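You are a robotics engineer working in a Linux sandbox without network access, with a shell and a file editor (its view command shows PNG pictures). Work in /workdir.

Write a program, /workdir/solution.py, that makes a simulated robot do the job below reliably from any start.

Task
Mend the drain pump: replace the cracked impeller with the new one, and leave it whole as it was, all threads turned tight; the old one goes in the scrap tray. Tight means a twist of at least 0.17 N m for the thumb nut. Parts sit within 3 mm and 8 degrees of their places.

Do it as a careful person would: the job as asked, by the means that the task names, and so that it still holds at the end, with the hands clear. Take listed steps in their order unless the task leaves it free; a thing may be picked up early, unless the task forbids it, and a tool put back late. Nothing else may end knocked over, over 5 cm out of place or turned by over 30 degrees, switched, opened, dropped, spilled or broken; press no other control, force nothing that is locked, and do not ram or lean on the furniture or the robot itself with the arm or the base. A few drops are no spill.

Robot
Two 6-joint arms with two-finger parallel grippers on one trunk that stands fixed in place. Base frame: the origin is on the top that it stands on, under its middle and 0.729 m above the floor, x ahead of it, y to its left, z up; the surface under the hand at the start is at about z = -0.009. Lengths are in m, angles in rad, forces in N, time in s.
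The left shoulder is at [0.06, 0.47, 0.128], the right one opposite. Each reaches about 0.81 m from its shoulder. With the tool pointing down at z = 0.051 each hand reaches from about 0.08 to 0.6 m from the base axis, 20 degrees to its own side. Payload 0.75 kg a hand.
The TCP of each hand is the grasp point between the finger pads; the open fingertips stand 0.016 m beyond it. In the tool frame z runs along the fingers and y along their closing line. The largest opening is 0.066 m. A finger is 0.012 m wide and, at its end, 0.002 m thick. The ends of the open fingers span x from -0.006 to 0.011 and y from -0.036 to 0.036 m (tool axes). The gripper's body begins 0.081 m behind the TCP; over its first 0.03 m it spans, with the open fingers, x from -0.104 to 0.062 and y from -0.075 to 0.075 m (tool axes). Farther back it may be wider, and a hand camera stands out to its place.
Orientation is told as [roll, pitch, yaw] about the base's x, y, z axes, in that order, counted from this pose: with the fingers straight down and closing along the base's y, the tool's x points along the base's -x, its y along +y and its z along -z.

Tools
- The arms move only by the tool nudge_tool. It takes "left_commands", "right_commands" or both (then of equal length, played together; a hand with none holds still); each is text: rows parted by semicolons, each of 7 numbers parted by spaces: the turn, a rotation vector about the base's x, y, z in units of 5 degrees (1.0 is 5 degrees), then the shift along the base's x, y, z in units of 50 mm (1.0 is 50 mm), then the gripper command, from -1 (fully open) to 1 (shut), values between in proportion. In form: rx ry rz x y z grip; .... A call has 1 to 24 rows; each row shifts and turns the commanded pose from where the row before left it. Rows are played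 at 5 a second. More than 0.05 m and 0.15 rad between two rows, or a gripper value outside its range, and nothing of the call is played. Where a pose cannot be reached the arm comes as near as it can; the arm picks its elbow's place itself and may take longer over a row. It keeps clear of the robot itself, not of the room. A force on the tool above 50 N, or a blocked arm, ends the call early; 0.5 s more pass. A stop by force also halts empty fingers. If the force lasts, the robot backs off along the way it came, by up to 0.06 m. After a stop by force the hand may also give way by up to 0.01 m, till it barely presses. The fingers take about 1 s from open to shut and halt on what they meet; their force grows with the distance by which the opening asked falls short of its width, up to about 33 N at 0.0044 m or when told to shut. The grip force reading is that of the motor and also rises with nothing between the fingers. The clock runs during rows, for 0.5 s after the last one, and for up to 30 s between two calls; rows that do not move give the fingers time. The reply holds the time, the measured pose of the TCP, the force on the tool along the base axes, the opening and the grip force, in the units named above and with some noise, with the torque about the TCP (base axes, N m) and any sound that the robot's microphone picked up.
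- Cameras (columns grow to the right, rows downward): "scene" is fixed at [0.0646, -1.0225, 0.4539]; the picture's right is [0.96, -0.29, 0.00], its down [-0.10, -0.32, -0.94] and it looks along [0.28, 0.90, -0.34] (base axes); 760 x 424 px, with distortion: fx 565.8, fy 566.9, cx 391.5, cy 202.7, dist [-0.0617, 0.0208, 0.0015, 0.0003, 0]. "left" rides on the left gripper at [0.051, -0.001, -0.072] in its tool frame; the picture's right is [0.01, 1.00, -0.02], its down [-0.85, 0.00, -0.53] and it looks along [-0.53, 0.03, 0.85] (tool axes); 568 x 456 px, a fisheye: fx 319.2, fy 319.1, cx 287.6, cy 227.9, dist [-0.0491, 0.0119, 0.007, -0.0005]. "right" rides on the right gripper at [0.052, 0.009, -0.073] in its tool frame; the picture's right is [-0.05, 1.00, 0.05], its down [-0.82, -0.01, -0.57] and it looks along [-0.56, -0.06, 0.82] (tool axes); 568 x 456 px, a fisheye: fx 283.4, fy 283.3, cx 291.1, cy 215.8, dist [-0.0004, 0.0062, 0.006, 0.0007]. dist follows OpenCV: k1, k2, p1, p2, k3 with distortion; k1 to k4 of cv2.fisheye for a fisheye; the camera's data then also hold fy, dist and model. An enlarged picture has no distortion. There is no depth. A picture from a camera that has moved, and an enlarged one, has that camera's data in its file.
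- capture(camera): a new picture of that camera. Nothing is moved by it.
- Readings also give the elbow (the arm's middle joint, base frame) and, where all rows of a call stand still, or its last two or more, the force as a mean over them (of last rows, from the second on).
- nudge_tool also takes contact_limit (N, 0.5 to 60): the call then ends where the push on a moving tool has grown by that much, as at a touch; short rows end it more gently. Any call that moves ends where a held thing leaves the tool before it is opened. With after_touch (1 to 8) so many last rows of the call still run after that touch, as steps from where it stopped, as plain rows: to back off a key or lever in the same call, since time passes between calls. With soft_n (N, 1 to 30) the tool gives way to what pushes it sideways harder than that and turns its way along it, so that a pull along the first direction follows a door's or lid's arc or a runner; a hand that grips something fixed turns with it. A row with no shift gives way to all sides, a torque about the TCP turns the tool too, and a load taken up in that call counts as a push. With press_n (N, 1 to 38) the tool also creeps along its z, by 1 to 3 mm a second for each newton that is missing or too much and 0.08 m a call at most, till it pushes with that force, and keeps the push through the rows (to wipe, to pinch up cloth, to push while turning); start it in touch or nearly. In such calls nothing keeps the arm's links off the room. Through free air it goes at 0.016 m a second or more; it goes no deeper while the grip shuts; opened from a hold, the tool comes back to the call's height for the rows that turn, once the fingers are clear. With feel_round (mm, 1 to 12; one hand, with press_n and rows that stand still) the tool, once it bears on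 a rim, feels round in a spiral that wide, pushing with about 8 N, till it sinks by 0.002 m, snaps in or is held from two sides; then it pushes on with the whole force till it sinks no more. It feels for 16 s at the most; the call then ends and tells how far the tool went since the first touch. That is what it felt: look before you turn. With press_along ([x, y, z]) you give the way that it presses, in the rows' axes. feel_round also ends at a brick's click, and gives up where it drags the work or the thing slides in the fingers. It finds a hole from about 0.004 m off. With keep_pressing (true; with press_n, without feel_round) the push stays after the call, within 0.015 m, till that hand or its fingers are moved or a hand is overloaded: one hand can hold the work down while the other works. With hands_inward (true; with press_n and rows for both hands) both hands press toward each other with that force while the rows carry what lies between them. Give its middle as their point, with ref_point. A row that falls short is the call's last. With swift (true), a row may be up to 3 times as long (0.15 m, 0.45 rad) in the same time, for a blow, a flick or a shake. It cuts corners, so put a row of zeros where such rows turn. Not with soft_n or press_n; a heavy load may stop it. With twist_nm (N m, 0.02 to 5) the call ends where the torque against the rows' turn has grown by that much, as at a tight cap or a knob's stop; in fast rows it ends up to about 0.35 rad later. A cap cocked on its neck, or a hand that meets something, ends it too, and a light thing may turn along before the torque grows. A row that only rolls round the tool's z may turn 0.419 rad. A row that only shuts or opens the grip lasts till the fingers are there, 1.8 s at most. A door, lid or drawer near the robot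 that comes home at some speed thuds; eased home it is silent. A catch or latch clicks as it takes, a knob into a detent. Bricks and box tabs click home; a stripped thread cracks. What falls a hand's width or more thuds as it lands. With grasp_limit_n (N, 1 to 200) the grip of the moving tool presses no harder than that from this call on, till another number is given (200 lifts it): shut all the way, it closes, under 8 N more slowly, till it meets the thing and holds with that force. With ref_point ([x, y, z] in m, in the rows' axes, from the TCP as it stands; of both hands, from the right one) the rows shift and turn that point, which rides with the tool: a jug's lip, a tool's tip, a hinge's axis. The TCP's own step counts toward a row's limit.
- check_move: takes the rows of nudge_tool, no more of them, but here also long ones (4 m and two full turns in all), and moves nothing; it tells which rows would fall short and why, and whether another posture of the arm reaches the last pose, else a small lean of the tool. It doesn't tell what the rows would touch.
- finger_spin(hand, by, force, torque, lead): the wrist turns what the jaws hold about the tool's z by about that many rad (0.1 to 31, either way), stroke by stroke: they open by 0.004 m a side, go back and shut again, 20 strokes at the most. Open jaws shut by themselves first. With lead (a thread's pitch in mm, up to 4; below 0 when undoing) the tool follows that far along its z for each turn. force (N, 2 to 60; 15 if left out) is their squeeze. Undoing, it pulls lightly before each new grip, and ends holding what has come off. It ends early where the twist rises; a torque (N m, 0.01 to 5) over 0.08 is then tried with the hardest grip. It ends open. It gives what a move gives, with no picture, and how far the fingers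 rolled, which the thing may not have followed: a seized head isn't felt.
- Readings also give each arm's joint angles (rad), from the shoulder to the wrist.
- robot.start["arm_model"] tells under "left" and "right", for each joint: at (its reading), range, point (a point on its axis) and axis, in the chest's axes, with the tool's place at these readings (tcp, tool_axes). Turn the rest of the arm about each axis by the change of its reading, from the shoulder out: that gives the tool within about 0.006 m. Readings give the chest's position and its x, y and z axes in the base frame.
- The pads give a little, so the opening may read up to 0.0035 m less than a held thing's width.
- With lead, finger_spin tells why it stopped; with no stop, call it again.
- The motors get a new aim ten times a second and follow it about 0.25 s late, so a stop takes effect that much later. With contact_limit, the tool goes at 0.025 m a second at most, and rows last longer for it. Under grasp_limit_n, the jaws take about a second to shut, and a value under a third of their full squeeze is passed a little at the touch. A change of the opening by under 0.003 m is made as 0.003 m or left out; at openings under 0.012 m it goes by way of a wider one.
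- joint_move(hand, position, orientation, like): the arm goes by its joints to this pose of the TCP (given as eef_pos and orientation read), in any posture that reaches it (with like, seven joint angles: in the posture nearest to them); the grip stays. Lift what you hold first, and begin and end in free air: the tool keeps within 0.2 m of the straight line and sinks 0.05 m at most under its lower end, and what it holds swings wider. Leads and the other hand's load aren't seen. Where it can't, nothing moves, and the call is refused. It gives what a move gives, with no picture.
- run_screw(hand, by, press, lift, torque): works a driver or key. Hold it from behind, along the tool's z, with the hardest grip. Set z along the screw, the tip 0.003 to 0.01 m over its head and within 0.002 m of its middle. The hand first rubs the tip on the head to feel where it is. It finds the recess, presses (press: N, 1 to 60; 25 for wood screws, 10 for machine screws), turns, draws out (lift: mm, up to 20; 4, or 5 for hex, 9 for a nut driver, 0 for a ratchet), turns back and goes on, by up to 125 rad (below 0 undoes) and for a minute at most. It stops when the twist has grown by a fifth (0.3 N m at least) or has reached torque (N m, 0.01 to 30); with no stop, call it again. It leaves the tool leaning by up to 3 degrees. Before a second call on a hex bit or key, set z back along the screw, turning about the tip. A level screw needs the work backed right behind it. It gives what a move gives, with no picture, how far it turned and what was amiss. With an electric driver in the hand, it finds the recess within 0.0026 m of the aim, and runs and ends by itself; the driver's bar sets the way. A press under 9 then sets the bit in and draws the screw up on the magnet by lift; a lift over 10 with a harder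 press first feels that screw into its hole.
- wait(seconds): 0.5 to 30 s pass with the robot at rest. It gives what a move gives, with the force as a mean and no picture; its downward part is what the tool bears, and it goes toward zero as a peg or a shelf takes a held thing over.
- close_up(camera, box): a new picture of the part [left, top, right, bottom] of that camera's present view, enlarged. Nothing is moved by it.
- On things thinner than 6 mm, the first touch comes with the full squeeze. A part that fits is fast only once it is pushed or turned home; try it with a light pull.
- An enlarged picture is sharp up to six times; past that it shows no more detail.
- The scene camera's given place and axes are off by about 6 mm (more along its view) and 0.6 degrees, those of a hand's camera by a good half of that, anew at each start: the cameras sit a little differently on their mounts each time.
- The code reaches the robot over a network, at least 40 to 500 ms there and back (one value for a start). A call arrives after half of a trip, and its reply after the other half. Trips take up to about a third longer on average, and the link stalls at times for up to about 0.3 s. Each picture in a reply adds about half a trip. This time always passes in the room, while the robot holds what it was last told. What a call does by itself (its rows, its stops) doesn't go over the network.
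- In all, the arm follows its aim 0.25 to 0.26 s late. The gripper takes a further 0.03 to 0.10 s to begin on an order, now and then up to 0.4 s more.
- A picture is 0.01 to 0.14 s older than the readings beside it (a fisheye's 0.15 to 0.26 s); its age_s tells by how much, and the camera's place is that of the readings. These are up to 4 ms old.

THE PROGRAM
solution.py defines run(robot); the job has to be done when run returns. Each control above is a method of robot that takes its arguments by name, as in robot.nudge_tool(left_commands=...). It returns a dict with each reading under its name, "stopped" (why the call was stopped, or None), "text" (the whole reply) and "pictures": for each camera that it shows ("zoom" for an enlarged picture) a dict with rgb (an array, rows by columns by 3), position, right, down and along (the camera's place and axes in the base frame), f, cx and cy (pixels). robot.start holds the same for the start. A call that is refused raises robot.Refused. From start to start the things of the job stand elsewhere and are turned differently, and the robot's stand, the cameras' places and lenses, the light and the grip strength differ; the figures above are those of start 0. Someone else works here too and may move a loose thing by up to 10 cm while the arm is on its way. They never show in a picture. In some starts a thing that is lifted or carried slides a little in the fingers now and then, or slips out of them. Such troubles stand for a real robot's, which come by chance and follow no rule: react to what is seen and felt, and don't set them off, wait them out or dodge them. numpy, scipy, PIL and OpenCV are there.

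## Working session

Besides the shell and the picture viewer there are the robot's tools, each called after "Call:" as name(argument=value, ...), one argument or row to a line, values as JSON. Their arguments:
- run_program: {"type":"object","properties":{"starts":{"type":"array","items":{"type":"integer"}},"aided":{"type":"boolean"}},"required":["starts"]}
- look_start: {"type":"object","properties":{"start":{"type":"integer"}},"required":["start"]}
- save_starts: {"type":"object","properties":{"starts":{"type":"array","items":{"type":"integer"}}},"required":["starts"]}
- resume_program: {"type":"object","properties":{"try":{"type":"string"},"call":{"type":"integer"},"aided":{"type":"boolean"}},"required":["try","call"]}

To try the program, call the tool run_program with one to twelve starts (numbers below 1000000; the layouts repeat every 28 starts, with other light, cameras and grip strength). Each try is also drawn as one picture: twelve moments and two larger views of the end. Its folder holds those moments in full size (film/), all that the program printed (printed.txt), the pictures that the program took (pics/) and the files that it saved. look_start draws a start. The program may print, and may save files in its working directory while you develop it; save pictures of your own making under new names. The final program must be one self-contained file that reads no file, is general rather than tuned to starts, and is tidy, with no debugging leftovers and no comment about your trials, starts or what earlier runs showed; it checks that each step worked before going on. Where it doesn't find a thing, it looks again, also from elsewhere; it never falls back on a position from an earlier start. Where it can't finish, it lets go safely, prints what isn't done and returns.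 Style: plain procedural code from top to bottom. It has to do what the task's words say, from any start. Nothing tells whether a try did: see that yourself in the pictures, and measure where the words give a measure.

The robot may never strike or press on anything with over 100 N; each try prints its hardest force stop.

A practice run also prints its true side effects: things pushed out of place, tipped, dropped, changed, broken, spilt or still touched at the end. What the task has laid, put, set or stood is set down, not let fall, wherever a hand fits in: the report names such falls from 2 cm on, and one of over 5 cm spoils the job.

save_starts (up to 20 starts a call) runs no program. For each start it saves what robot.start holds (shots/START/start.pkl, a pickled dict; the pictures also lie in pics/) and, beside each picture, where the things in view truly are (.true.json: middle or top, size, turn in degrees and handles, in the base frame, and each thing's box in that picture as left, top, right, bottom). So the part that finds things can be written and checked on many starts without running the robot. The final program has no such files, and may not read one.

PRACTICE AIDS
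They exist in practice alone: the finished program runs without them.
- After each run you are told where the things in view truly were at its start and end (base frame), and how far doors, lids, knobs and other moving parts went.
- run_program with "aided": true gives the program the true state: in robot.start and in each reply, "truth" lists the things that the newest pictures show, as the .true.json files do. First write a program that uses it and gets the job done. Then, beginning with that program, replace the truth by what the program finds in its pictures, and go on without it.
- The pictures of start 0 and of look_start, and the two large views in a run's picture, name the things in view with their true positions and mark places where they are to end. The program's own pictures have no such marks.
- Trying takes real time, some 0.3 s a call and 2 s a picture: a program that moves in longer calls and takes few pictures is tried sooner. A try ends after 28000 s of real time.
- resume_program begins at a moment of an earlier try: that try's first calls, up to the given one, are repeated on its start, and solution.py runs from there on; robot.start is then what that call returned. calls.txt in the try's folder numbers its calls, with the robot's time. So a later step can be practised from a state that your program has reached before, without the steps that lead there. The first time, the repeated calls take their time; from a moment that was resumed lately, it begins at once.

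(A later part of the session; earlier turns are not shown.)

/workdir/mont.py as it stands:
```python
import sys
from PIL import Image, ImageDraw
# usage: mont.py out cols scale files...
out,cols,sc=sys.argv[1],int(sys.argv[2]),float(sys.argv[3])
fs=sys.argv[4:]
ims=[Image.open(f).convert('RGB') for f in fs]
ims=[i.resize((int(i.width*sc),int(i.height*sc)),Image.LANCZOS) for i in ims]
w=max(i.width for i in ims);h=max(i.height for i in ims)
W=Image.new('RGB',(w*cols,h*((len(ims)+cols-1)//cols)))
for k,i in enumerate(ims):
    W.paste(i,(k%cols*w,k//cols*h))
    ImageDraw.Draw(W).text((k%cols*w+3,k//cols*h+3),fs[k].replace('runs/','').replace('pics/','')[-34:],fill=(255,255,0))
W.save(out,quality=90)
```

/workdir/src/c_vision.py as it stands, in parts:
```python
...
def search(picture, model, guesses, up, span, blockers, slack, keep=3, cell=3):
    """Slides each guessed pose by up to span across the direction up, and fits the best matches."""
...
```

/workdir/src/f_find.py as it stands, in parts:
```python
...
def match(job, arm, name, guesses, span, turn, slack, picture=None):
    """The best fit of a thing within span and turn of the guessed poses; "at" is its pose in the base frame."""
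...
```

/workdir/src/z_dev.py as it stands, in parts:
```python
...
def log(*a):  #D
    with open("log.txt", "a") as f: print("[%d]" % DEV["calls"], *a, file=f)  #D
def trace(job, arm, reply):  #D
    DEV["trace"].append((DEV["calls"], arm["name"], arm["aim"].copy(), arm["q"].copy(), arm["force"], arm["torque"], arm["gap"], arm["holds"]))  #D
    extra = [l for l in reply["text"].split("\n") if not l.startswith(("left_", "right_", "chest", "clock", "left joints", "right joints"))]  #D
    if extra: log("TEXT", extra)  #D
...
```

```bash
cd /workdir && cat off.py && for s in 4 9 14 24 0 19; do echo == $s; grep -E "TROUBLE|CHECKPOINT|TIGHT|TEXT" runs/028_start$s/log.txt | cut -c1-220; done
```

```text
exec(open('/workdir/dev.py').read())
for f in sorted(glob.glob('/workdir/src/[b-y]_*.py')): exec(open(f).read())
log=lambda *a:None
show=lambda *a:None
def job_for(s):
    class R: pass
    r=R();r.start=pickle.load(open(f'/workdir/shots/{s}/start.pkl','rb'));return new_job(r)
def states(run):
    f=open(f'/workdir/runs/{run}/states.pkl','rb');out=[]
    try:
        while 1: out.append(pickle.load(f))
    except EOFError: return out
def views(run):
    f=open(f'/workdir/runs/{run}/views.pkl','rb');out=[]
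    try:
        while 1: out.append(pickle.load(f))
    except EOFError: return out
def views_with_pics(run,tags=None,after=0):
    js={}
    for f in glob.glob(f'/workdir/runs/{run}/pics/*_zoom.json'):
        j=json.load(open(f));js.setdefault((round(j['f'],1),round(j['cx'],1),round(j['cy'],1)),[]).append((f,np.array(j['position'])))
    out=[]
    for v in views(run):
        if (tags and v['tag'] not in tags) or int(v['name'][1:5])<after: continue
        m=v['meta'];c=js.get((round(m['f'],1),round(m['cx'],1),round(m['cy'],1)))
        if not c: continue
        v['file']=min(c,key=lambda a:size(a[1]-np.array(m['position'])))[0][:-4]+'png';out.append(v)
    return out
== 4
[35] CHECKPOINT s0 real 61 s
[125] TROUBLE left nut the pump is not to be seen in its place
[125] CHECKPOINT r0.1 real 330 s
[143] CHECKPOINT end real 358 s
== 9
[35] CHECKPOINT s0 real 58 s
[117] CHECKPOINT s1 real 309 s
[209] CHECKPOINT s2 real 540 s
[244] CHECKPOINT s3 real 587 s
[285] CHECKPOINT s4 real 655 s
[313] TEXT ['stops so far: 1', 'stopped in row 9 (right hand): the arm was blocked; the commanded pose is now the measured one']
[313] TROUBLE old impeller stopped in row 9 (right hand): the arm was blocked; the commanded pose is now the measured one
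[313] CHECKPOINT r4.1 real 695 s
[316] TEXT ['stops so far: 1']
[317] TEXT ['stops so far: 1']
[321] TEXT ['stops so far: 1']
[324] TEXT ['stops so far: 1']
[326] TEXT ['stops so far: 1']
[327] TEXT ['stops so far: 1']
[328] TEXT ['stops so far: 1']
[329] TEXT ['stops so far: 1']
[330] TEXT ['stops so far: 1']
[331] TEXT ['stops so far: 1']
[332] TEXT ['stops so far: 1']
[333] TEXT ['stops so far: 1']
[334] TEXT ['stops so far: 1']
[335] CHECKPOINT s5 real 732 s
[336] TEXT ['stops so far: 1']
[338] TEXT ['stops so far: 1']
[339] TEXT ['stops so far: 1']
[340] TEXT ['stops so far: 1']
[341] TEXT ['stops so far: 1']
[342] TEXT ['stops so far: 1']
[343] TEXT ['stops so far: 1']
[344] TEXT ['stops so far: 1']
[345] TEXT ['stops so far: 1']
[347] TEXT ['stops so far: 1']
[351] TEXT ['stops so far: 1']
[352] TEXT ['stops so far: 1']
[353] TEXT ['stops so far: 1']
[354] TEXT ['stops so far: 1']
[355] TEXT ['stops so far: 1']
[356] TEXT ['stops so far: 1']
[357] TEXT ['stops so far: 1']
[358] TEXT ['stops so far: 1']
[359] TEXT ['stops so far: 1']
[360] TEXT ['stops so far: 1']
[361] TEXT ['stops so far: 1']
[362] TEXT ['stops so far: 1']
[363] TEXT ['stops so far: 1']
[364] TEXT ['stops so far: 1']
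[365] TEXT ['stops so far: 1']
[366] TEXT ['stops so far: 1']
[367] TEXT ['stops so far: 1']
[368] TEXT ['stops so far: 1']
[369] TEXT ['stops so far: 1']
[370] TEXT ['stops so far: 1']
[371] TEXT ['stops so far: 1']
[372] TEXT ['stops so far: 1']
[373] TEXT ['stops so far: 1']
[374] TEXT ['stops so far: 1']
[375] TEXT ['stops so far: 1']
[376] TEXT ['stops so far: 1']
[377] TEXT ['stops so far: 1']
[379] CHECKPOINT s6 real 815 s
[380] TEXT ['stops so far: 1']
[381] TEXT ['stops so far: 1']
[383] TEXT ['stops so far: 1']
[384] TEXT ['stops so far: 1']
[385] TEXT ['stops so far: 1']
[386] TEXT ['stops so far: 1']
[387] TEXT ['stops so far: 1']
[388] TEXT ['stops so far: 1']
[389] TEXT ['stops so far: 1']
[390] TEXT ['stops so far: 1']
[391] TEXT ['stops so far: 1']
[393] TEXT ['stops so far: 1']
[396] TEXT ['stops so far: 1']
[399] TEXT ['stops so far: 1']
[400] TEXT ['stops so far: 1']
[401] TEXT ['stops so far: 1']
[402] TEXT ['stops so far: 1']
[403] TEXT ['stops so far: 1']
[404] TEXT ['stops so far: 1']
[405] TEXT ['stops so far: 1']
[406] TEXT ['stops so far: 1']
[407] TEXT ['stops so far: 1']
[408] TEXT ['stops so far: 1']
[409] TEXT ['stops so far: 1']
[410] TEXT ['stops so far: 1']
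[411] TEXT ['stops so far: 1']
[412] TEXT ['stops so far: 1']
[413] TEXT ['stops so far: 1']
[414] TEXT ['stops so far: 1']
[415] TEXT ['stops so far: 1']
[416] TEXT ['stops so far: 1']
[417] TEXT ['stops so far: 1']
[418] TEXT ['stops so far: 1']
[419] TEXT ['stops so far: 1']
[420] TEXT ['stops so far: 1']
[421] TEXT ['stops so far: 1']
[422] TEXT ['stops so far: 1']
[423] TEXT ['stops so far: 1']
[424] TEXT ['stops so far: 1']
[426] CHECKPOINT s7 real 905 s
[427] TEXT ['stops so far: 1']
[428] TEXT ['stops so far: 1']
[430] TEXT ['stops so far: 1']
[431] TEXT ['stops so far: 1']
[432] TEXT ['stops so far: 1']
[433] TEXT ['stops so far: 1']
[434] TEXT ['stops so far: 1']
[435] TEXT ['stops so far: 1']
[436] TEXT ['stops so far: 1']
[437] TEXT ['stops so far: 1']
[439] TEXT ['stops so far: 1']
[442] TEXT ['stops so far: 1']
[445] TEXT ['stops so far: 1']
[446] TEXT ['stops so far: 1']
[447] TEXT ['stops so far: 1']
[448] TEXT ['stops so far: 1']
[449] TEXT ['stops so far: 1']
[450] TEXT ['stops so far: 1']
[451] TEXT ['stops so far: 1']
[452] TEXT ['stops so far: 1']
[453] TEXT ['stops so far: 1']
[454] TEXT ['stops so far: 1']
[455] TEXT ['stops so far: 1']
[456] TEXT ['stops so far: 1']
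[457] TEXT ['stops so far: 1']
[458] TEXT ['stops so far: 1']
[459] TEXT ['stops so far: 1']
[460] TEXT ['stops so far: 1']
[461] TEXT ['stops so far: 1']
[462] TEXT ['stops so far: 1']
[463] TEXT ['stops so far: 1']
[465] CHECKPOINT s8 real 967 s
[466] TEXT ['stops so far: 1']
[467] TEXT ['stops so far: 1']
[469] TEXT ['stops so far: 1']
[470] TEXT ['stops so far: 1']
[471] TEXT ['stops so far: 1']
[472] TEXT ['stops so far: 1']
[473] TEXT ['stops so far: 1']
[474] TEXT ['stops so far: 1']
[475] TEXT ['stops so far: 1']
[476] TEXT ['stops so far: 1']
[478] TEXT ['stops so far: 1']
[482] TEXT ['stops so far: 1']
[483] TEXT ['stops so far: 1']
[484] TEXT ['stops so far: 1']
[485] TEXT ['stops so far: 1']
[486] TEXT ['stops so far: 1']
[487] TEXT ['stops so far: 1']
[488] TEXT ['stops so far: 1']
[489] TEXT ['stops so far: 1']
[490] TEXT ['stops so far: 1']
[491] TEXT ['stops so far: 1']
[492] TEXT ['stops so far: 1']
[493] TEXT ['stops so far: 1']
[494] TEXT ['stops so far: 1']
[496] TEXT ['stops so far: 1']
[497] TEXT ['stops so far: 1']
[498] TEXT ['stops so far: 1']
[499] TEXT ['stops so far: 1']
[500] TEXT ['stops so far: 1']
[501] TEXT ['stops so far: 1']
[502] TEXT ['stops so far: 1']
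[503] TEXT ['stops so far: 1']
[504] TEXT ['stops so far: 1']
[505] TEXT ['stops so far: 1']
[507] TEXT ['stops so far: 1']
[508] TEXT ['stops so far: 1']
[509] TEXT ['stops so far: 1']
[510] TEXT ['stops so far: 1']
[511] TEXT ['stops so far: 1']
[512] TEXT ['stops so far: 1']
[513] TEXT ['stops so far: 1']
[515] TEXT ['stops so far: 1']
[516] TEXT ['stops so far: 1']
[517] TEXT ['stops so far: 1']
[518] TEXT ['stops so far: 1']
[519] TEXT ['stops so far: 1']
[520] TEXT ['stops so far: 1']
[521] TEXT ['stops so far: 1']
[523] TEXT ['stops so far: 1']
[524] TEXT ['stops so far: 1']
[525] TEXT ['stops so far: 1']
[526] TEXT ['stops so far: 1']
[527] TEXT ['stops so far: 1']
[528] TEXT ['stops so far: 1']
[529] TEXT ['stops so far: 1']
[530] TEXT ['stops so far: 1']
[531] TEXT ['stops so far: 1']
[532] TEXT ['stops so far: 1']
[533] TEXT ['stops so far: 1']
[535] TEXT ['stops so far: 1']
[536] TEXT ['stops so far: 1']
[537] TEXT ['stops so far: 1']
[538] TEXT ['stops so far: 1']
[539] TEXT ['stops so far: 1']
[540] TEXT ['stops so far: 1']
[541] TEXT ['stops so far: 1']
[542] TEXT ['stops so far: 1']
[543] TEXT ['stops so far: 1']
[544] TEXT ['stops so far: 1']
[545] TEXT ['stops so far: 1']
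[546] TEXT ['stops so far: 1']
[547] TEXT ['stops so far: 1']
[548] TEXT ['stops so far: 1']
[549] TEXT ['stops so far: 1']
[550] TEXT ['stops so far: 1']
[551] TEXT ['stops so far: 1']
[552] TEXT ['stops so far: 1']
[553] TEXT ['stops so far: 1']
[554] TEXT ['stops so far: 1']
[555] TEXT ['stops so far: 1']
[556] TEXT ['stops so far: 1']
[557] TEXT ['stops so far: 1']
[558] TEXT ['stops so far: 1']
[559] TEXT ['stops so far: 1']
[560] TEXT ['stops so far: 1']
[561] TEXT ['stops so far: 1']
[562] TEXT ['stops so far: 1']
[563] TEXT ['stops so far: 1']
[564] TEXT ['stops so far: 1']
[565] TEXT ['stops so far: 1']
[566] TEXT ['stops so far: 1']
[567] TEXT ['stops so far: 1']
[568] TEXT ['stops so far: 1']
[570] TEXT ['stops so far: 1']
[571] TEXT ['stops so far: 1']
[572] TEXT ['stops so far: 1']
[573] TEXT ['stops so far: 1']
[574] TEXT ['stops so far: 1']
[575] TEXT ['stops so far: 1']
[576] TEXT ['stops so far: 1']
[577] TEXT ['stops so far: 1']
[578] TEXT ['stops so far: 1']
[579] TEXT ['stops so far: 1']
[580] TEXT ['stops so far: 1']
[581] TEXT ['stops so far: 1']
[582] TEXT ['stops so far: 1']
[583] TEXT ['stops so far: 1']
[584] TEXT ['stops so far: 1']
[585] TEXT ['stops so far: 1']
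[586] TEXT ['stops so far: 1']
[587] TEXT ['stops so far: 1']
[588] TEXT ['stops so far: 1']
[589] TEXT ['stops so far: 1']
[590] TEXT ['stops so far: 1']
[591] TEXT ['stops so far: 1']
[592] TEXT ['stops so far: 1']
[593] TEXT ['stops so far: 1']
[594] TEXT ['stops so far: 1']
[595] TEXT ['stops so far: 1']
[596] TEXT ['stops so far: 1']
[597] TEXT ['stops so far: 1']
[598] TEXT ['stops so far: 1']
[599] TEXT ['stops so far: 1']
[600] TEXT ['stops so far: 1']
[601] TEXT ['stops so far: 1']
[602] TEXT ['stops so far: 1']
[603] TEXT ['stops so far: 1']
[604] TEXT ['stops so far: 1']
[605] TEXT ['stops so far: 1']
[607] TEXT ['stops so far: 1']
[608] TEXT ['stops so far: 1']
[609] TEXT ['stops so far: 1']
[610] TEXT ['stops so far: 1']
[611] TEXT ['stops so far: 1']
[612] TEXT ['stops so far: 1']
[613] TEXT ['stops so far: 1']
[614] TEXT ['stops so far: 1']
[615] TEXT ['stops so far: 1']
[616] TEXT ['stops so far: 1']
[617] TEXT ['stops so far: 1']
[618] TEXT ['stops so far: 1']
[619] TEXT ['stops so far: 1']
[620] TEXT ['stops so far: 1']
[621] TEXT ['stops so far: 1']
[622] TEXT ['stops so far: 1']
[623] TEXT ['stops so far: 1']
[624] TEXT ['stops so far: 1']
[625] TEXT ['stops so far: 1']
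[626] TEXT ['stops so far: 1']
[627] TEXT ['stops so far: 1']
[628] TEXT ['stops so far: 1']
[629] TEXT ['stops so far: 1']
[630] TEXT ['stops so far: 1']
[631] TEXT ['stops so far: 1']
[632] TEXT ['stops so far: 1']
[633] TEXT ['stops so far: 1']
[634] TEXT ['stops so far: 1']
[636] TEXT ['stops so far: 1']
[641] TEXT ['stops so far: 1']
[646] TEXT ['stops so far: 1']
[651] TEXT ['stops so far: 1']
[656] TEXT ['stops so far: 1']
[662] TEXT ['stops so far: 1']
[667] TEXT ['stops so far: 1']
[672] TEXT ['stops so far: 1']
[677] TEXT ['stops so far: 1']
[682] TEXT ['stops so far: 1']
[688] TEXT ['stops so far: 1']
[693] TEXT ['stops so far: 1']
[698] TEXT ['stops so far: 1']
[703] TEXT ['stops so far: 1']
[708] TEXT ['stops so far: 1']
[714] TEXT ['stops so far: 1']
[719] TEXT ['stops so far: 1']
[720] TEXT ['stops so far: 1']
[721] TEXT ['stops so far: 1']
[722] TEXT ['stops so far: 1']
[723] TEXT ['stops so far: 1']
[724] TEXT ['stops so far: 1']
[725] TEXT ['stops so far: 1']
[726] TEXT ['stops so far: 1']
[728] TEXT ['stops so far: 1']
[729] TEXT ['stops so far: 1', 'stopped in row 2 (left hand): the held thing left the tool; the commanded pose is now the measured one']
[729] TROUBLE left nut stopped in row 2 (left hand): the held thing left the tool; the commanded pose is now the measured one
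[729] CHECKPOINT r8.1 real 1721 s
[732] TEXT ['stops so far: 1']
[733] TEXT ['stops so far: 1']
[734] TEXT ['stops so far: 1']
[735] TEXT ['stops so far: 1']
[736] TEXT ['stops so far: 1']
[740] TEXT ['stops so far: 1']
[741] TEXT ['stops so far: 1']
[744] TEXT ['stops so far: 1']
[745] TEXT ['stops so far: 1']
[746] TEXT ['stops so far: 1']
[747] TEXT ['stops so far: 1']
[748] TEXT ['stops so far: 1']
[749] TEXT ['stops so far: 1']
[751] TEXT ['stops so far: 1']
[752] TEXT ['stops so far: 1']
[753] TEXT ['stops so far: 1']
[754] TEXT ['stops so far: 1']
[755] TEXT ['stops so far: 1']
[756] TEXT ['stops so far: 1']
[757] TEXT ['stops so far: 1']
[762] TEXT ['stops so far: 1']
[767] TEXT ['stops so far: 1']
[772] TEXT ['stops so far: 1']
[780]    TIGHT 0.167 friction 0.080
[781] TEXT ['stops so far: 1']
[782] TEXT ['stops so far: 1']
[784] CHECKPOINT s9 real 1865 s
[785] TEXT ['stops so far: 1']
[786] TEXT ['stops so far: 1']
[787] TEXT ['stops so far: 1']
[789] TEXT ['stops so far: 1']
[790] TEXT ['stops so far: 1']
[791] TEXT ['stops so far: 1']
[792] TEXT ['stops so far: 1']
[793] TEXT ['stops so far: 1']
[794] TEXT ['stops so far: 1']
[795] TEXT ['stops so far: 1']
[796] TEXT ['stops so far: 1']
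[798] TEXT ['stops so far: 1']
[802] TEXT ['stops so far: 1']
[803] TEXT ['stops so far: 1']
[804] TEXT ['stops so far: 1']
[805] TEXT ['stops so far: 1']
[806] TEXT ['stops so far: 1']
[807] TEXT ['stops so far: 1']
[808] TEXT ['stops so far: 1']
[809] TEXT ['stops so far: 1']
[810] TEXT ['stops so far: 1']
[811] TEXT ['stops so far: 1']
[812] TEXT ['stops so far: 1']
[813] TEXT ['stops so far: 1']
[814] TEXT ['stops so far: 1']
[816] TEXT ['stops so far: 1']
[817] TEXT ['stops so far: 1']
[818] TEXT ['stops so far: 1']
[819] TEXT ['stops so far: 1']
[820] TEXT ['stops so far: 1']
[821] TEXT ['stops so far: 1']
[822] TEXT ['stops so far: 1']
[823] TEXT ['stops so far: 1']
[824] TEXT ['stops so far: 1']
[826] TEXT ['stops so far: 1']
[827] TEXT ['stops so far: 1']
[828] TEXT ['stops so far: 1']
[829] TEXT ['stops so far: 1']
[830] TEXT ['stops so far: 1']
[831] TEXT ['stops so far: 1']
[832] TEXT ['stops so far: 1']
[834] TEXT ['stops so far: 1']
[835] TEXT ['stops so far: 1']
[836] TEXT ['stops so far: 1']
[837] TEXT ['stops so far: 1']
[838] TEXT ['stops so far: 1']
[840] TEXT ['stops so far: 1']
[841] TEXT ['stops so far: 1']
[842] TEXT ['stops so far: 1']
[843] TEXT ['stops so far: 1']
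[844] TEXT ['stops so far: 1']
[845] TEXT ['stops so far: 1']
[846] TEXT ['stops so far: 1']
[848] TEXT ['stops so far: 1']
[849] TEXT ['stops so far: 1']
[850] TEXT ['stops so far: 1']
[851] TEXT ['stops so far: 1']
[852] TEXT ['stops so far: 1']
[853] TEXT ['stops so far: 1']
[854] TEXT ['stops so far: 1']
[855] TEXT ['stops so far: 1']
[857] TEXT ['stops so far: 1']
[858] TEXT ['stops so far: 1']
[859] TEXT ['stops so far: 1']
[860] TEXT ['stops so far: 1']
[861] TEXT ['stops so far: 1']
[862] TEXT ['stops so far: 1']
[864] TEXT ['stops so far: 1']
[865] TEXT ['stops so far: 1']
[866] TEXT ['stops so far: 1']
[867] TEXT ['stops so far: 1']
[868] TEXT ['stops so far: 1']
[869] TEXT ['stops so far: 1']
[870] TEXT ['stops so far: 1']
[871] TEXT ['stops so far: 1']
[872] TEXT ['stops so far: 1']
[873] TEXT ['stops so far: 1']
[874] TEXT ['stops so far: 1']
[875] TEXT ['stops so far: 1']
[876] TEXT ['stops so far: 1']
[877] TEXT ['stops so far: 1']
[878] TEXT ['stops so far: 1']
[879] TEXT ['stops so far: 1']
[880] TEXT ['stops so far: 1']
[881] TEXT ['stops so far: 1']
[882] TEXT ['stops so far: 1']
[883] TEXT ['stops so far: 1']
[884] TEXT ['stops so far: 1']
[885] TEXT ['stops so far: 1']
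[886] TEXT ['stops so far: 1']
[887] TEXT ['stops so far: 1']
[888] TEXT ['stops so far: 1']
[889] TEXT ['stops so far: 1']
[890] TEXT ['stops so far: 1']
[891] TEXT ['stops so far: 1']
[893] TEXT ['stops so far: 1']
[894] TEXT ['stops so far: 1']
[899] TEXT ['stops so far: 1']
[904] TEXT ['stops so far: 1']
[909] TEXT ['stops so far: 1']
[915] TEXT ['stops so far: 1']
[920] TEXT ['stops so far: 1']
[925] TEXT ['stops so far: 1']
[930] TEXT ['stops so far: 1']
[935] TEXT ['stops so far: 1']
[941] TEXT ['stops so far: 1']
[946] TEXT ['stops so far: 1']
[951] TEXT ['stops so far: 1']
[956] TEXT ['stops so far: 1']
[961] TEXT ['stops so far: 1']
[967] TEXT ['stops so far: 1']
[972] TEXT ['stops so far: 1']
[977] TEXT ['stops so far: 1']
[978] TEXT ['stops so far: 1']
[979] TEXT ['stops so far: 1']
[980] TEXT ['stops so far: 1']
[981] TEXT ['stops so far: 1']
[983] TEXT ['stops so far: 1']
[984] TEXT ['stops so far: 1']
[985] TEXT ['stops so far: 1']
[990] TEXT ['stops so far: 1']
[995] TEXT ['stops so far: 1']
[997] TEXT ['stops so far: 1']
[1002] TEXT ['stops so far: 1']
[1003] TEXT ['stops so far: 1']
[1004] TEXT ['stops so far: 1']
[1005] TEXT ['stops so far: 1']
[1006] TEXT ['stops so far: 1']
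[1007] TEXT ['stops so far: 1', 'stopped in row 2 (right hand): the held thing left the tool; the commanded pose is now the measured one']
[1007] TROUBLE right nut stopped in row 2 (right hand): the held thing left the tool; the commanded pose is now the measured one
[1007] CHECKPOINT r9.1 real 2473 s
[1010] TEXT ['stops so far: 1']
[1011] TEXT ['stops so far: 1']
[1012] TEXT ['stops so far: 1']
[1013] TEXT ['stops so far: 1']
[1014] TEXT ['stops so far: 1']
[1019] TEXT ['stops so far: 1']
[1020] TEXT ['stops so far: 1']
[1023] TEXT ['stops so far: 1']
[1024] TEXT ['stops so far: 1']
[1025] TEXT ['stops so far: 1']
[1026] TEXT ['stops so far: 1']
[1027] TEXT ['stops so far: 1']
[1028] TEXT ['stops so far: 1']
[1030] TEXT ['stops so far: 1']
[1031] TEXT ['stops so far: 1']
[1032] TEXT ['stops so far: 1']
[1033] TEXT ['stops so far: 1']
[1034] TEXT ['stops so far: 1']
[1035] TEXT ['stops so far: 1']
[1040] TEXT ['stops so far: 1']
[1045] TEXT ['stops so far: 1']
[1050] TEXT ['stops so far: 1']
[1058]    TIGHT 0.162 friction 0.080
[1059] TEXT ['stops so far: 1']
[1060] TEXT ['stops so far: 1']
[1062] CHECKPOINT end real 2598 s
[1063] TEXT ['stops so far: 1']
[1064] TEXT ['stops so far: 1']
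== 14
[35] CHECKPOINT s0 real 60 s
[118] CHECKPOINT s1 real 309 s
[202] CHECKPOINT s2 real 555 s
[236] CHECKPOINT s3 real 609 s
[275] CHECKPOINT s4 real 675 s
[311] CHECKPOINT s5 real 734 s
[355] CHECKPOINT s6 real 820 s
[398] CHECKPOINT s7 real 915 s
[436] CHECKPOINT s8 real 981 s
[766]    TIGHT 0.143 friction 0.060
[770] TROUBLE left nut the left nut does not sit in its place
[770] CHECKPOINT r8.1 real 2112 s
[846]    TIGHT 0.197 friction 0.080
[850] CHECKPOINT s9 real 2371 s
[1199]    TIGHT 0.190 friction 0.070
[1203] CHECKPOINT end real 3918 s
== 24
[35] CHECKPOINT s0 real 57 s
[118] CHECKPOINT s1 real 293 s
[222] CHECKPOINT s2 real 539 s
[258] CHECKPOINT s3 real 588 s
[297] CHECKPOINT s4 real 644 s
[322] TEXT ['stops so far: 1', 'stopped in row 8 (right hand): the arm was blocked; the commanded pose is now the measured one']
[322] TROUBLE old impeller stopped in row 8 (right hand): the arm was blocked; the commanded pose is now the measured one
[322] CHECKPOINT r4.1 real 679 s
[325] TEXT ['stops so far: 1']
[326] TEXT ['stops so far: 2', 'stopped in row 9 (right hand): the arm was blocked; the commanded pose is now the measured one']
[326] TROUBLE old impeller stopped in row 9 (right hand): the arm was blocked; the commanded pose is now the measured one
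[326] CHECKPOINT r4.2 real 687 s
[329] TEXT ['stops so far: 2']
[330] TEXT ['stops so far: 3', 'stopped in row 5 (right hand): the arm was blocked; the commanded pose is now the measured one']
[330] TROUBLE old impeller stopped in row 5 (right hand): the arm was blocked; the commanded pose is now the measured one
[330] CHECKPOINT r4.3 real 694 s
[333] TEXT ['stops so far: 3']
[334] TEXT ['stops so far: 4, the hardest at 50 N', 'stopped in row 4 (right hand): the force on the tool passed its limit at 50 N (the readings are from after the stop); the commanded pose is now the measured one']
[334] TROUBLE old impeller stopped in row 4 (right hand): the force on the tool passed its limit at 50 N (the readings are from after the stop); the commanded pose is now the measured one
[334] CHECKPOINT end real 699 s
[335] TEXT ['right hand out of reach, approached as far as the arm can: row 3 (row 3: joint 5 at its end (1 is at the shoulder); short by 0.039 m and 0.087 rad)', 'stops so far: 4, the hardest at 50 N']
== 0
[35] CHECKPOINT s0 real 64 s
[129] CHECKPOINT s1 real 346 s
[217] CHECKPOINT s2 real 601 s
[251] CHECKPOINT s3 real 659 s
[291] CHECKPOINT s4 real 734 s
[325] TEXT ['stopped in row 14 (right hand): the held thing left the tool; the commanded pose is now the measured one']
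[325] TROUBLE old impeller stopped in row 14 (right hand): the held thing left the tool; the commanded pose is now the measured one
[325] CHECKPOINT r4.1 real 807 s
[342] CHECKPOINT end real 833 s
== 19
[35] CHECKPOINT s0 real 60 s
[136] CHECKPOINT s1 real 317 s
[232] CHECKPOINT s2 real 556 s
[265] CHECKPOINT s3 real 605 s
[283] TEXT ['stopped in row 4 (left hand): the held thing left the tool; the commanded pose is now the measured one']
[283] TROUBLE housing stopped in row 4 (left hand): the held thing left the tool; the commanded pose is now the measured one
[283] CHECKPOINT r3.1 real 630 s
[327] CHECKPOINT s4 real 702 s
[369] CHECKPOINT s5 real 769 s
[419] CHECKPOINT s6 real 865 s
[431] TEXT ['stopped in row 6 (left hand): the held thing left the tool; the commanded pose is now the measured one']
[431] TROUBLE housing stopped in row 6 (left hand): the held thing left the tool; the commanded pose is now the measured one
[431] CHECKPOINT r6.1 real 889 s
[497] CHECKPOINT s7 real 1010 s
[534] CHECKPOINT s8 real 1074 s
[789] TROUBLE left nut the left nut slipped out of the fingers
[789] CHECKPOINT r8.1 real 1763 s
[875] TEXT ['stopped in row 2 (left hand): the held thing left the tool; the commanded pose is now the measured one']
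[875] TROUBLE left nut stopped in row 2 (left hand): the held thing left the tool; the commanded pose is now the measured one
[875] CHECKPOINT r8.2 real 1998 s
[956] TEXT ['stopped in row 2 (left hand): the held thing left the tool; the commanded pose is now the measured one']
[956] TROUBLE left nut stopped in row 2 (left hand): the held thing left the tool; the commanded pose is now the measured one
[956] CHECKPOINT r8.3 real 2238 s
[996]    TIGHT 0.215 friction 0.080
[1000] CHECKPOINT s9 real 2347 s
[1327] TROUBLE right nut the pump is not to be seen in its place
[1327] CHECKPOINT r9.1 real 3482 s
[1345] CHECKPOINT end real 3528 s
```

```bash
cd /workdir && sed -i 's/"left joints", "right joints"))/"left joints", "right joints", "stops so far"))/' src/z_dev.py && for s in 4 9 14 24 0 19; do grep -v "TEXT \['stops so far: [0-9]'\]" runs/028_start$s/log.txt > runs/028_start$s/log2.txt; done
cat > lg.py <<'E'
import sys,re,os
# lg.py RUN a b [regex] [width]
run,a,b=sys.argv[1],int(sys.argv[2]),int(sys.argv[3]);rx=re.compile(sys.argv[4] if len(sys.argv)>4 else '.');w=int(sys.argv[5]) if len(sys.argv)>5 else 190
n=0
for l in open(f'/workdir/runs/{run}/log.txt'):
    m=re.match(r'\[(\d+)\]',l)
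    if m and a<=int(m.group(1))<=b and rx.search(l) and not re.search(r"TEXT \['stops so far: \d+'\]",l):
        l=re.sub(r'\s+',' ',l).replace('[ ','[').replace(' ]',']')
        print(l[:w]);n+=1
        if n>=150: print('...');break
E
python3 lg.py 028_start4 35 125 'seated|roll|shut|push|learn'
```

```text
[35] learn left False chi 3.0 pump [0.2763 -0.0783 0.0069 -0.1465] scale 0.9506 [-12. -5. -6. 29. -18. 42.] 
[40] learn left True chi 0.5 pump [0.2764 -0.0785 0.007 -0.1447] scale 0.9504 [-11. -5. -5. 29. -19. 43.] 
[41] seated left nut 0.87 [0. 0.05 0.09] yaw -0.1 tilt 0.1 
[52] * roll -2.64 left tip [-2.2 52.6 120.9] lean [-0.6 0.7] F [3.2 -6.7 1.1] M [0.03 0.01 0.04] gap 0.035 lead [-0. -4. 4. 2. -2. -12.] 
[53] seated left nut 0.89 [0.3 0.36 -0.02] yaw -0.1 tilt 0.1 
[54] * roll -2.56 left tip [-2.3 53.1 120.9] lean [-0.7 0.8] F [2.4 -5.6 0.7] M [0.07 0.01 -0.02] gap 0.035 lead [-0. -5. 7. 2. -6. 3.] 
[56] * shut left tip [-1.9 53.1 117.4] lean [0.1 0.1] F [-0.2 -0.3 -0.6] M [-0.16 -0.1 0.01] gap 0.021 lead [-2. -12. 7. 3. -3. -5.] 
[57] * push 12 left tip [-1.7 53.4 117.4] lean [0.1 0.1] F [1.8 -4. 12.5] M [-0.21 0.04 0.] gap 0.021 lead [0. 33. 23. 0. 1. 0.] 
[58] * roll -1.96 left tip [-1.9 52.1 117.4] lean [0.3 -0.4] F [2.9 -6.6 17.1] M [0.14 0.09 -0.07] gap 0.021 lead [-0. 38. 12. 2. 9. 4.] 
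[60] * roll 2.84 left tip [-0.8 55.7 117.6] lean [0.7 0.7] F [-0.5 -0.7 0.3] M [0.09 0.01 -0.05] gap 0.021 lead [-1. -6. 1. 2. -5. 9.] 
[62] * roll -2.64 left tip [-3.5 55.7 117.6] lean [-0. 0.7] F [-2. 2.8 -2.3] M [-0.06 -0.02 0.03] gap 0.035 lead [0. -6. 3. -2. -10. -10.] 
[63] seated left nut 0.87 [-0.41 1.56 0.93] yaw -50.4 tilt 0.2 
[67] * shut left tip [-2.2 54.3 120.] lean [-0.1 -0.3] F [1.6 -5.3 -1.2] M [0.13 0.01 -0.1] gap 0.021 lead [-1. -17. -0. 1. -5. 6.] 
[68] * roll 2.84 left tip [-1.3 56. 120.8] lean [0.3 0.1] F [4.3 -9.5 0.6] M [0.28 -0.05 -0.04] gap 0.021 lead [-2. -16. -1. 3. -7. 7.] 
[70] * roll -2.64 left tip [-3.4 56.2 121.8] lean [-0.2 0.1] F [-3.2 5.2 -2.5] M [-0.04 -0.06 0.09] gap 0.035 lead [0. -3. 1. -0. -8. -8.] 
[71] seated left nut 0.90 [-0.58 2.51 1.79] yaw -94.8 tilt 0.1 
[72] * shut left tip [-3.6 56.1 121.8] lean [-0.2 0.] F [-1.8 4.7 -0.7] M [-0.07 -0.07 0.06] gap 0.021 lead [0. -3. -0. -1. -7. -4.] 
[73] * roll 2.84 left tip [-1.4 58.2 122.4] lean [0.3 0.6] F [-1.6 3.3 -0.3] M [0.14 0.09 -0.09] gap 0.021 lead [0. -4. 1. 4. -10. 4.] 
[75] * roll -2.64 left tip [-3.1 57.2 122.3] lean [-0.1 0.3] F [2.7 -5.9 -0.7] M [0.03 0.01 0.05] gap 0.035 lead [-0. -5. -0. -1. -1. -8.] 
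[76] seated left nut 0.87 [-0.71 3.08 2.46] yaw -139.6 tilt 0.2 
[77] learn left True chi 2.2 pump [0.2774 -0.0757 0.0071 -0.1151] scale 0.9499 [-10. -5. -4. 28. -21. 43.] 
[78] seated left nut 0.88 [0.03 0.03 2.39] yaw -141.2 tilt 0.1 
[81] * shut left tip [-1.3 52.7 121.4] lean [-0. 0.1] F [-0.8 1.5 -0.5] M [0.03 -0.07 0.01] gap 0.021 lead [1. 2. 10. -0. -12. -1.] 
[82] * roll 2.84 left tip [-0.4 53.2 121.9] lean [0.7 0.2] F [1.9 -3.6 4.9] M [0.1 -0.05 -0.06] gap 0.021 lead [-2. 6. 0. 3. -3. 8.] 
[84] * roll -2.64 left tip [-1.8 53.4 123.9] lean [0.3 0.1] F [-0.6 1.3 -1.] M [0. 0.01 0.07] gap 0.035 lead [0. -3. 4. 2. -8. -10.] 
[85] seated left nut 0.89 [0.13 0.32 3.07] yaw 173.5 tilt 0.1 
[87] * shut left tip [-2. 52.9 121.6] lean [0.1 0.3] F [-2.4 5.8 -0.7] M [-0.02 0.02 -0.03] gap 0.021 lead [-0. 6. 10. 1. -12. -3.] 
[88] * roll 2.84 left tip [-0.6 54.5 121.8] lean [0.6 0.7] F [0.9 -1.3 5.6] M [0.1 -0.08 -0.07] gap 0.021 lead [-0. 5. 8. 2. -12. 6.] 
[90] * roll -2.64 left tip [-4. 54.6 123.2] lean [-0.2 0.7] F [-2.7 4.8 -2.4] M [-0.08 0.03 0.03] gap 0.035 lead [-1. -5. 5. -3. -14. -8.] 
[91] seated left nut 0.90 [0.11 -0.04 4.16] yaw 128.4 tilt 0.1 
[94] * shut left tip [-2.9 53.1 123.7] lean [0.1 0.1] F [3. -8.4 -0.1] M [-0.01 -0.02 0.04] gap 0.021 lead [-5. -9. -8. -1. 0. -5.] 
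[95] * roll 2.84 left tip [-0.8 55.9 124.6] lean [0.5 0.6] F [-2.3 1.7 -0.2] M [0.18 0.06 -0.05] gap 0.021 lead [-4. -8. -9. 1. -4. 4.] 
[97] * roll -2.64 left tip [-3.6 55.9 127.5] lean [-0.1 0.5] F [-2.6 6.6 -2.2] M [-0.07 -0.05 0.03] gap 0.035 lead [-0. -4. 7. -2. -14. -8.] 
[98] seated left nut 0.87 [0.13 1.17 4.83] yaw 83.4 tilt 0.2 
[101] * shut left tip [-2.6 54.7 123.5] lean [-0.3 0.1] F [-0.6 1.8 0.4] M [-0.02 -0.01 0.04] gap 0.021 lead [-2. -4. 7. 1. -11. -5.] 
[102] * roll 2.84 left tip [-0.7 56.3 124.1] lean [0.4 0.5] F [-1.5 3.1 0.2] M [0.11 -0.18 -0.08] gap 0.021 lead [-3. -5. 6. 6. -11. 5.] 
[104] * roll -2.64 left tip [-3.4 56. 125.2] lean [-0.2 0.4] F [-1.4 0.8 -1.2] M [-0.03 -0.05 0.05] gap 0.035 lead [-0. -2. -1. -2. -6. -8.] 
[105] seated left nut 0.89 [-0.26 2.01 5.6] yaw 38.4 tilt 0.2 
[111] * shut left tip [-3. 55.5 124.1] lean [-0.1 0.4] F [-2.8 6.6 0.9] M [-0.12 0. -0.07] gap 0.021 lead [-1. 9. 6. -3. -9. 2.] 
[112] * roll 2.85 left tip [-0.7 56.9 124.2] lean [0.4 0.9] F [-2.6 6.2 -1.8] M [-0.1 -0.01 -0.03] gap 0.021 lead [-1. 3. 15. -1. -15. 3.] 
[114] * roll -2.64 left tip [-3.4 56.2 124.7] lean [-0.3 0.8] F [-0.5 -1.5 -0.4] M [0.04 0. 0.05] gap 0.035 lead [-0. -4. 1. -3. -5. -7.] 
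[115] seated left nut 0.90 [-0.26 1.95 5.84] yaw -7.3 tilt 0.2 
[119] * shut left tip [-2. 54.7 126.] lean [0.2 0.4] F [-2.1 5.4 -0.2] M [-0.02 -0.01 0.07] gap 0.021 lead [-1. -3. 4. -3. -8. -5.] 
[120] * roll 2.84 left tip [-0.9 57.9 129.] lean [0.8 1.] F [-3.7 7.6 -4.1] M [0. -0.02 -0.07] gap 0.021 lead [-2. 0. 3. 5. -16. 6.] 
[122] * roll -2.64 left tip [-2.5 55.8 131.4] lean [0.4 0.5] F [2.4 -7.2 1.5] M [0.03 0.02 0.07] gap 0.035 lead [-0. -6. 10. -3. -5. -8.] 
[123] seated left nut 0.89 [-0.64 4.9 5.78] yaw -52.0 tilt 0.1 
```

```bash
cd /workdir && ls runs/028_start4/ | grep -v '^d00' | head -40; cat runs/028_start4/printed.txt | head; python3 mont.py v/a.jpg 3 0.6 runs/028_start4/d0115* runs/028_start4/d012* runs/028_start4/d013[0-4]*; python3 lg.py 028_start4 114 143
```

```text
calls.txt
d0105_027_left_nut.jpg
d0115_028_left_nut.jpg
d0123_029_left_nut.jpg
d0124_030_pump.jpg
d0125_031_pump.jpg
d0134_032_pump.jpg
d0135_033_pump.jpg
d0138_034_pump.jpg
d0139_035_pump.jpg
d0142_036_pump.jpg
d0143_037_pump.jpg
film
film.png
log.txt
log2.txt
pics
printed.txt
solution.py
states.pkl
trace.pkl
views.pkl
left nut: the pump is not to be seen in its place
Not done: the pump cannot be found standing upright
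[114] * roll -2.64 left tip [-3.4 56.2 124.7] lean [-0.3 0.8] F [-0.5 -1.5 -0.4] M [0.04 0. 0.05] gap 0.035 lead [-0. -4. 1. -3. -5. -7.] 
[115] saw d0115_028_left_nut score 0.90 447 
[115] seated left nut 0.90 [-0.26 1.95 5.84] yaw -7.3 tilt 0.2 
[115] settle [1. -1.1 0.1 -13.9 -3.2 0.] 
[116] settle [-0.8 -0.2 0.1 -9.3 6.1 3.7] 
[117] settle [1.2 0.1 0.4 -8.1 -3.9 0.8] 
[118] settle [-0. -0.3 -0.4 -10.3 1.5 -0.1] 
[119] * shut left tip [-2. 54.7 126.] lean [0.2 0.4] F [-2.1 5.4 -0.2] M [-0.02 -0.01 0.07] gap 0.021 lead [-1. -3. 4. -3. -8. -5.] 
[120] * roll 2.84 left tip [-0.9 57.9 129.] lean [0.8 1.] F [-3.7 7.6 -4.1] M [0. -0.02 -0.07] gap 0.021 lead [-2. 0. 3. 5. -16. 6.] 
[122] * roll -2.64 left tip [-2.5 55.8 131.4] lean [0.4 0.5] F [2.4 -7.2 1.5] M [0.03 0.02 0.07] gap 0.035 lead [-0. -6. 10. -3. -5. -8.] 
[123] saw d0123_029_left_nut score 0.89 443 
[123] seated left nut 0.89 [-0.64 4.9 5.78] yaw -52.0 tilt 0.1 
[124] saw d0124_030_pump score 0.15 445 
[125] saw d0125_031_pump score 0.16 440 
[125] TROUBLE left nut the pump is not to be seen in its place 
[125] CHECKPOINT r0.1 real 330 s 
[129] glide left miss [0.1 -0.6 1.1] lead [-0.1 1. -1. 0.4 1. -0.8] [-1. 3. 7. 1. -7. -4.] trim [1. 6. -1. -1. 1. 2.] 
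[131] glide left miss [-1.1 -0.9 -9.4] lead [0.9 0.3 -1. 1. 1. 1.] [1. 2. -30. 0. 11. 2.] trim [1. 3. 3. -1. -1. 2.] 
[134] saw d0134_032_pump score 0.13 584 
[135] saw d0135_033_pump score 0.19 552 
[136] glide left miss [0.8 0.6 -2.1] lead [1. -1. 1. 0.1 -1. 1.] [8. -13. 6. -3. -4. 3.] trim [-0. 3. -1. -1. 2. 1.] 
[138] saw d0138_034_pump score 0.14 621 
[139] saw d0139_035_pump score 0.26 357 
[140] glide left miss [-0.1 2.2 0.1] lead [-1. 1. -1. -1. 1. 0.6] [-3. 25. -35. 2. 14. 4.] trim [1. 3. -2. -2. 1. -0.] 
[142] saw d0142_036_pump score 0.17 379 
[143] saw d0143_037_pump score 0.38 53 
[143] CHECKPOINT end real 358 s 
```

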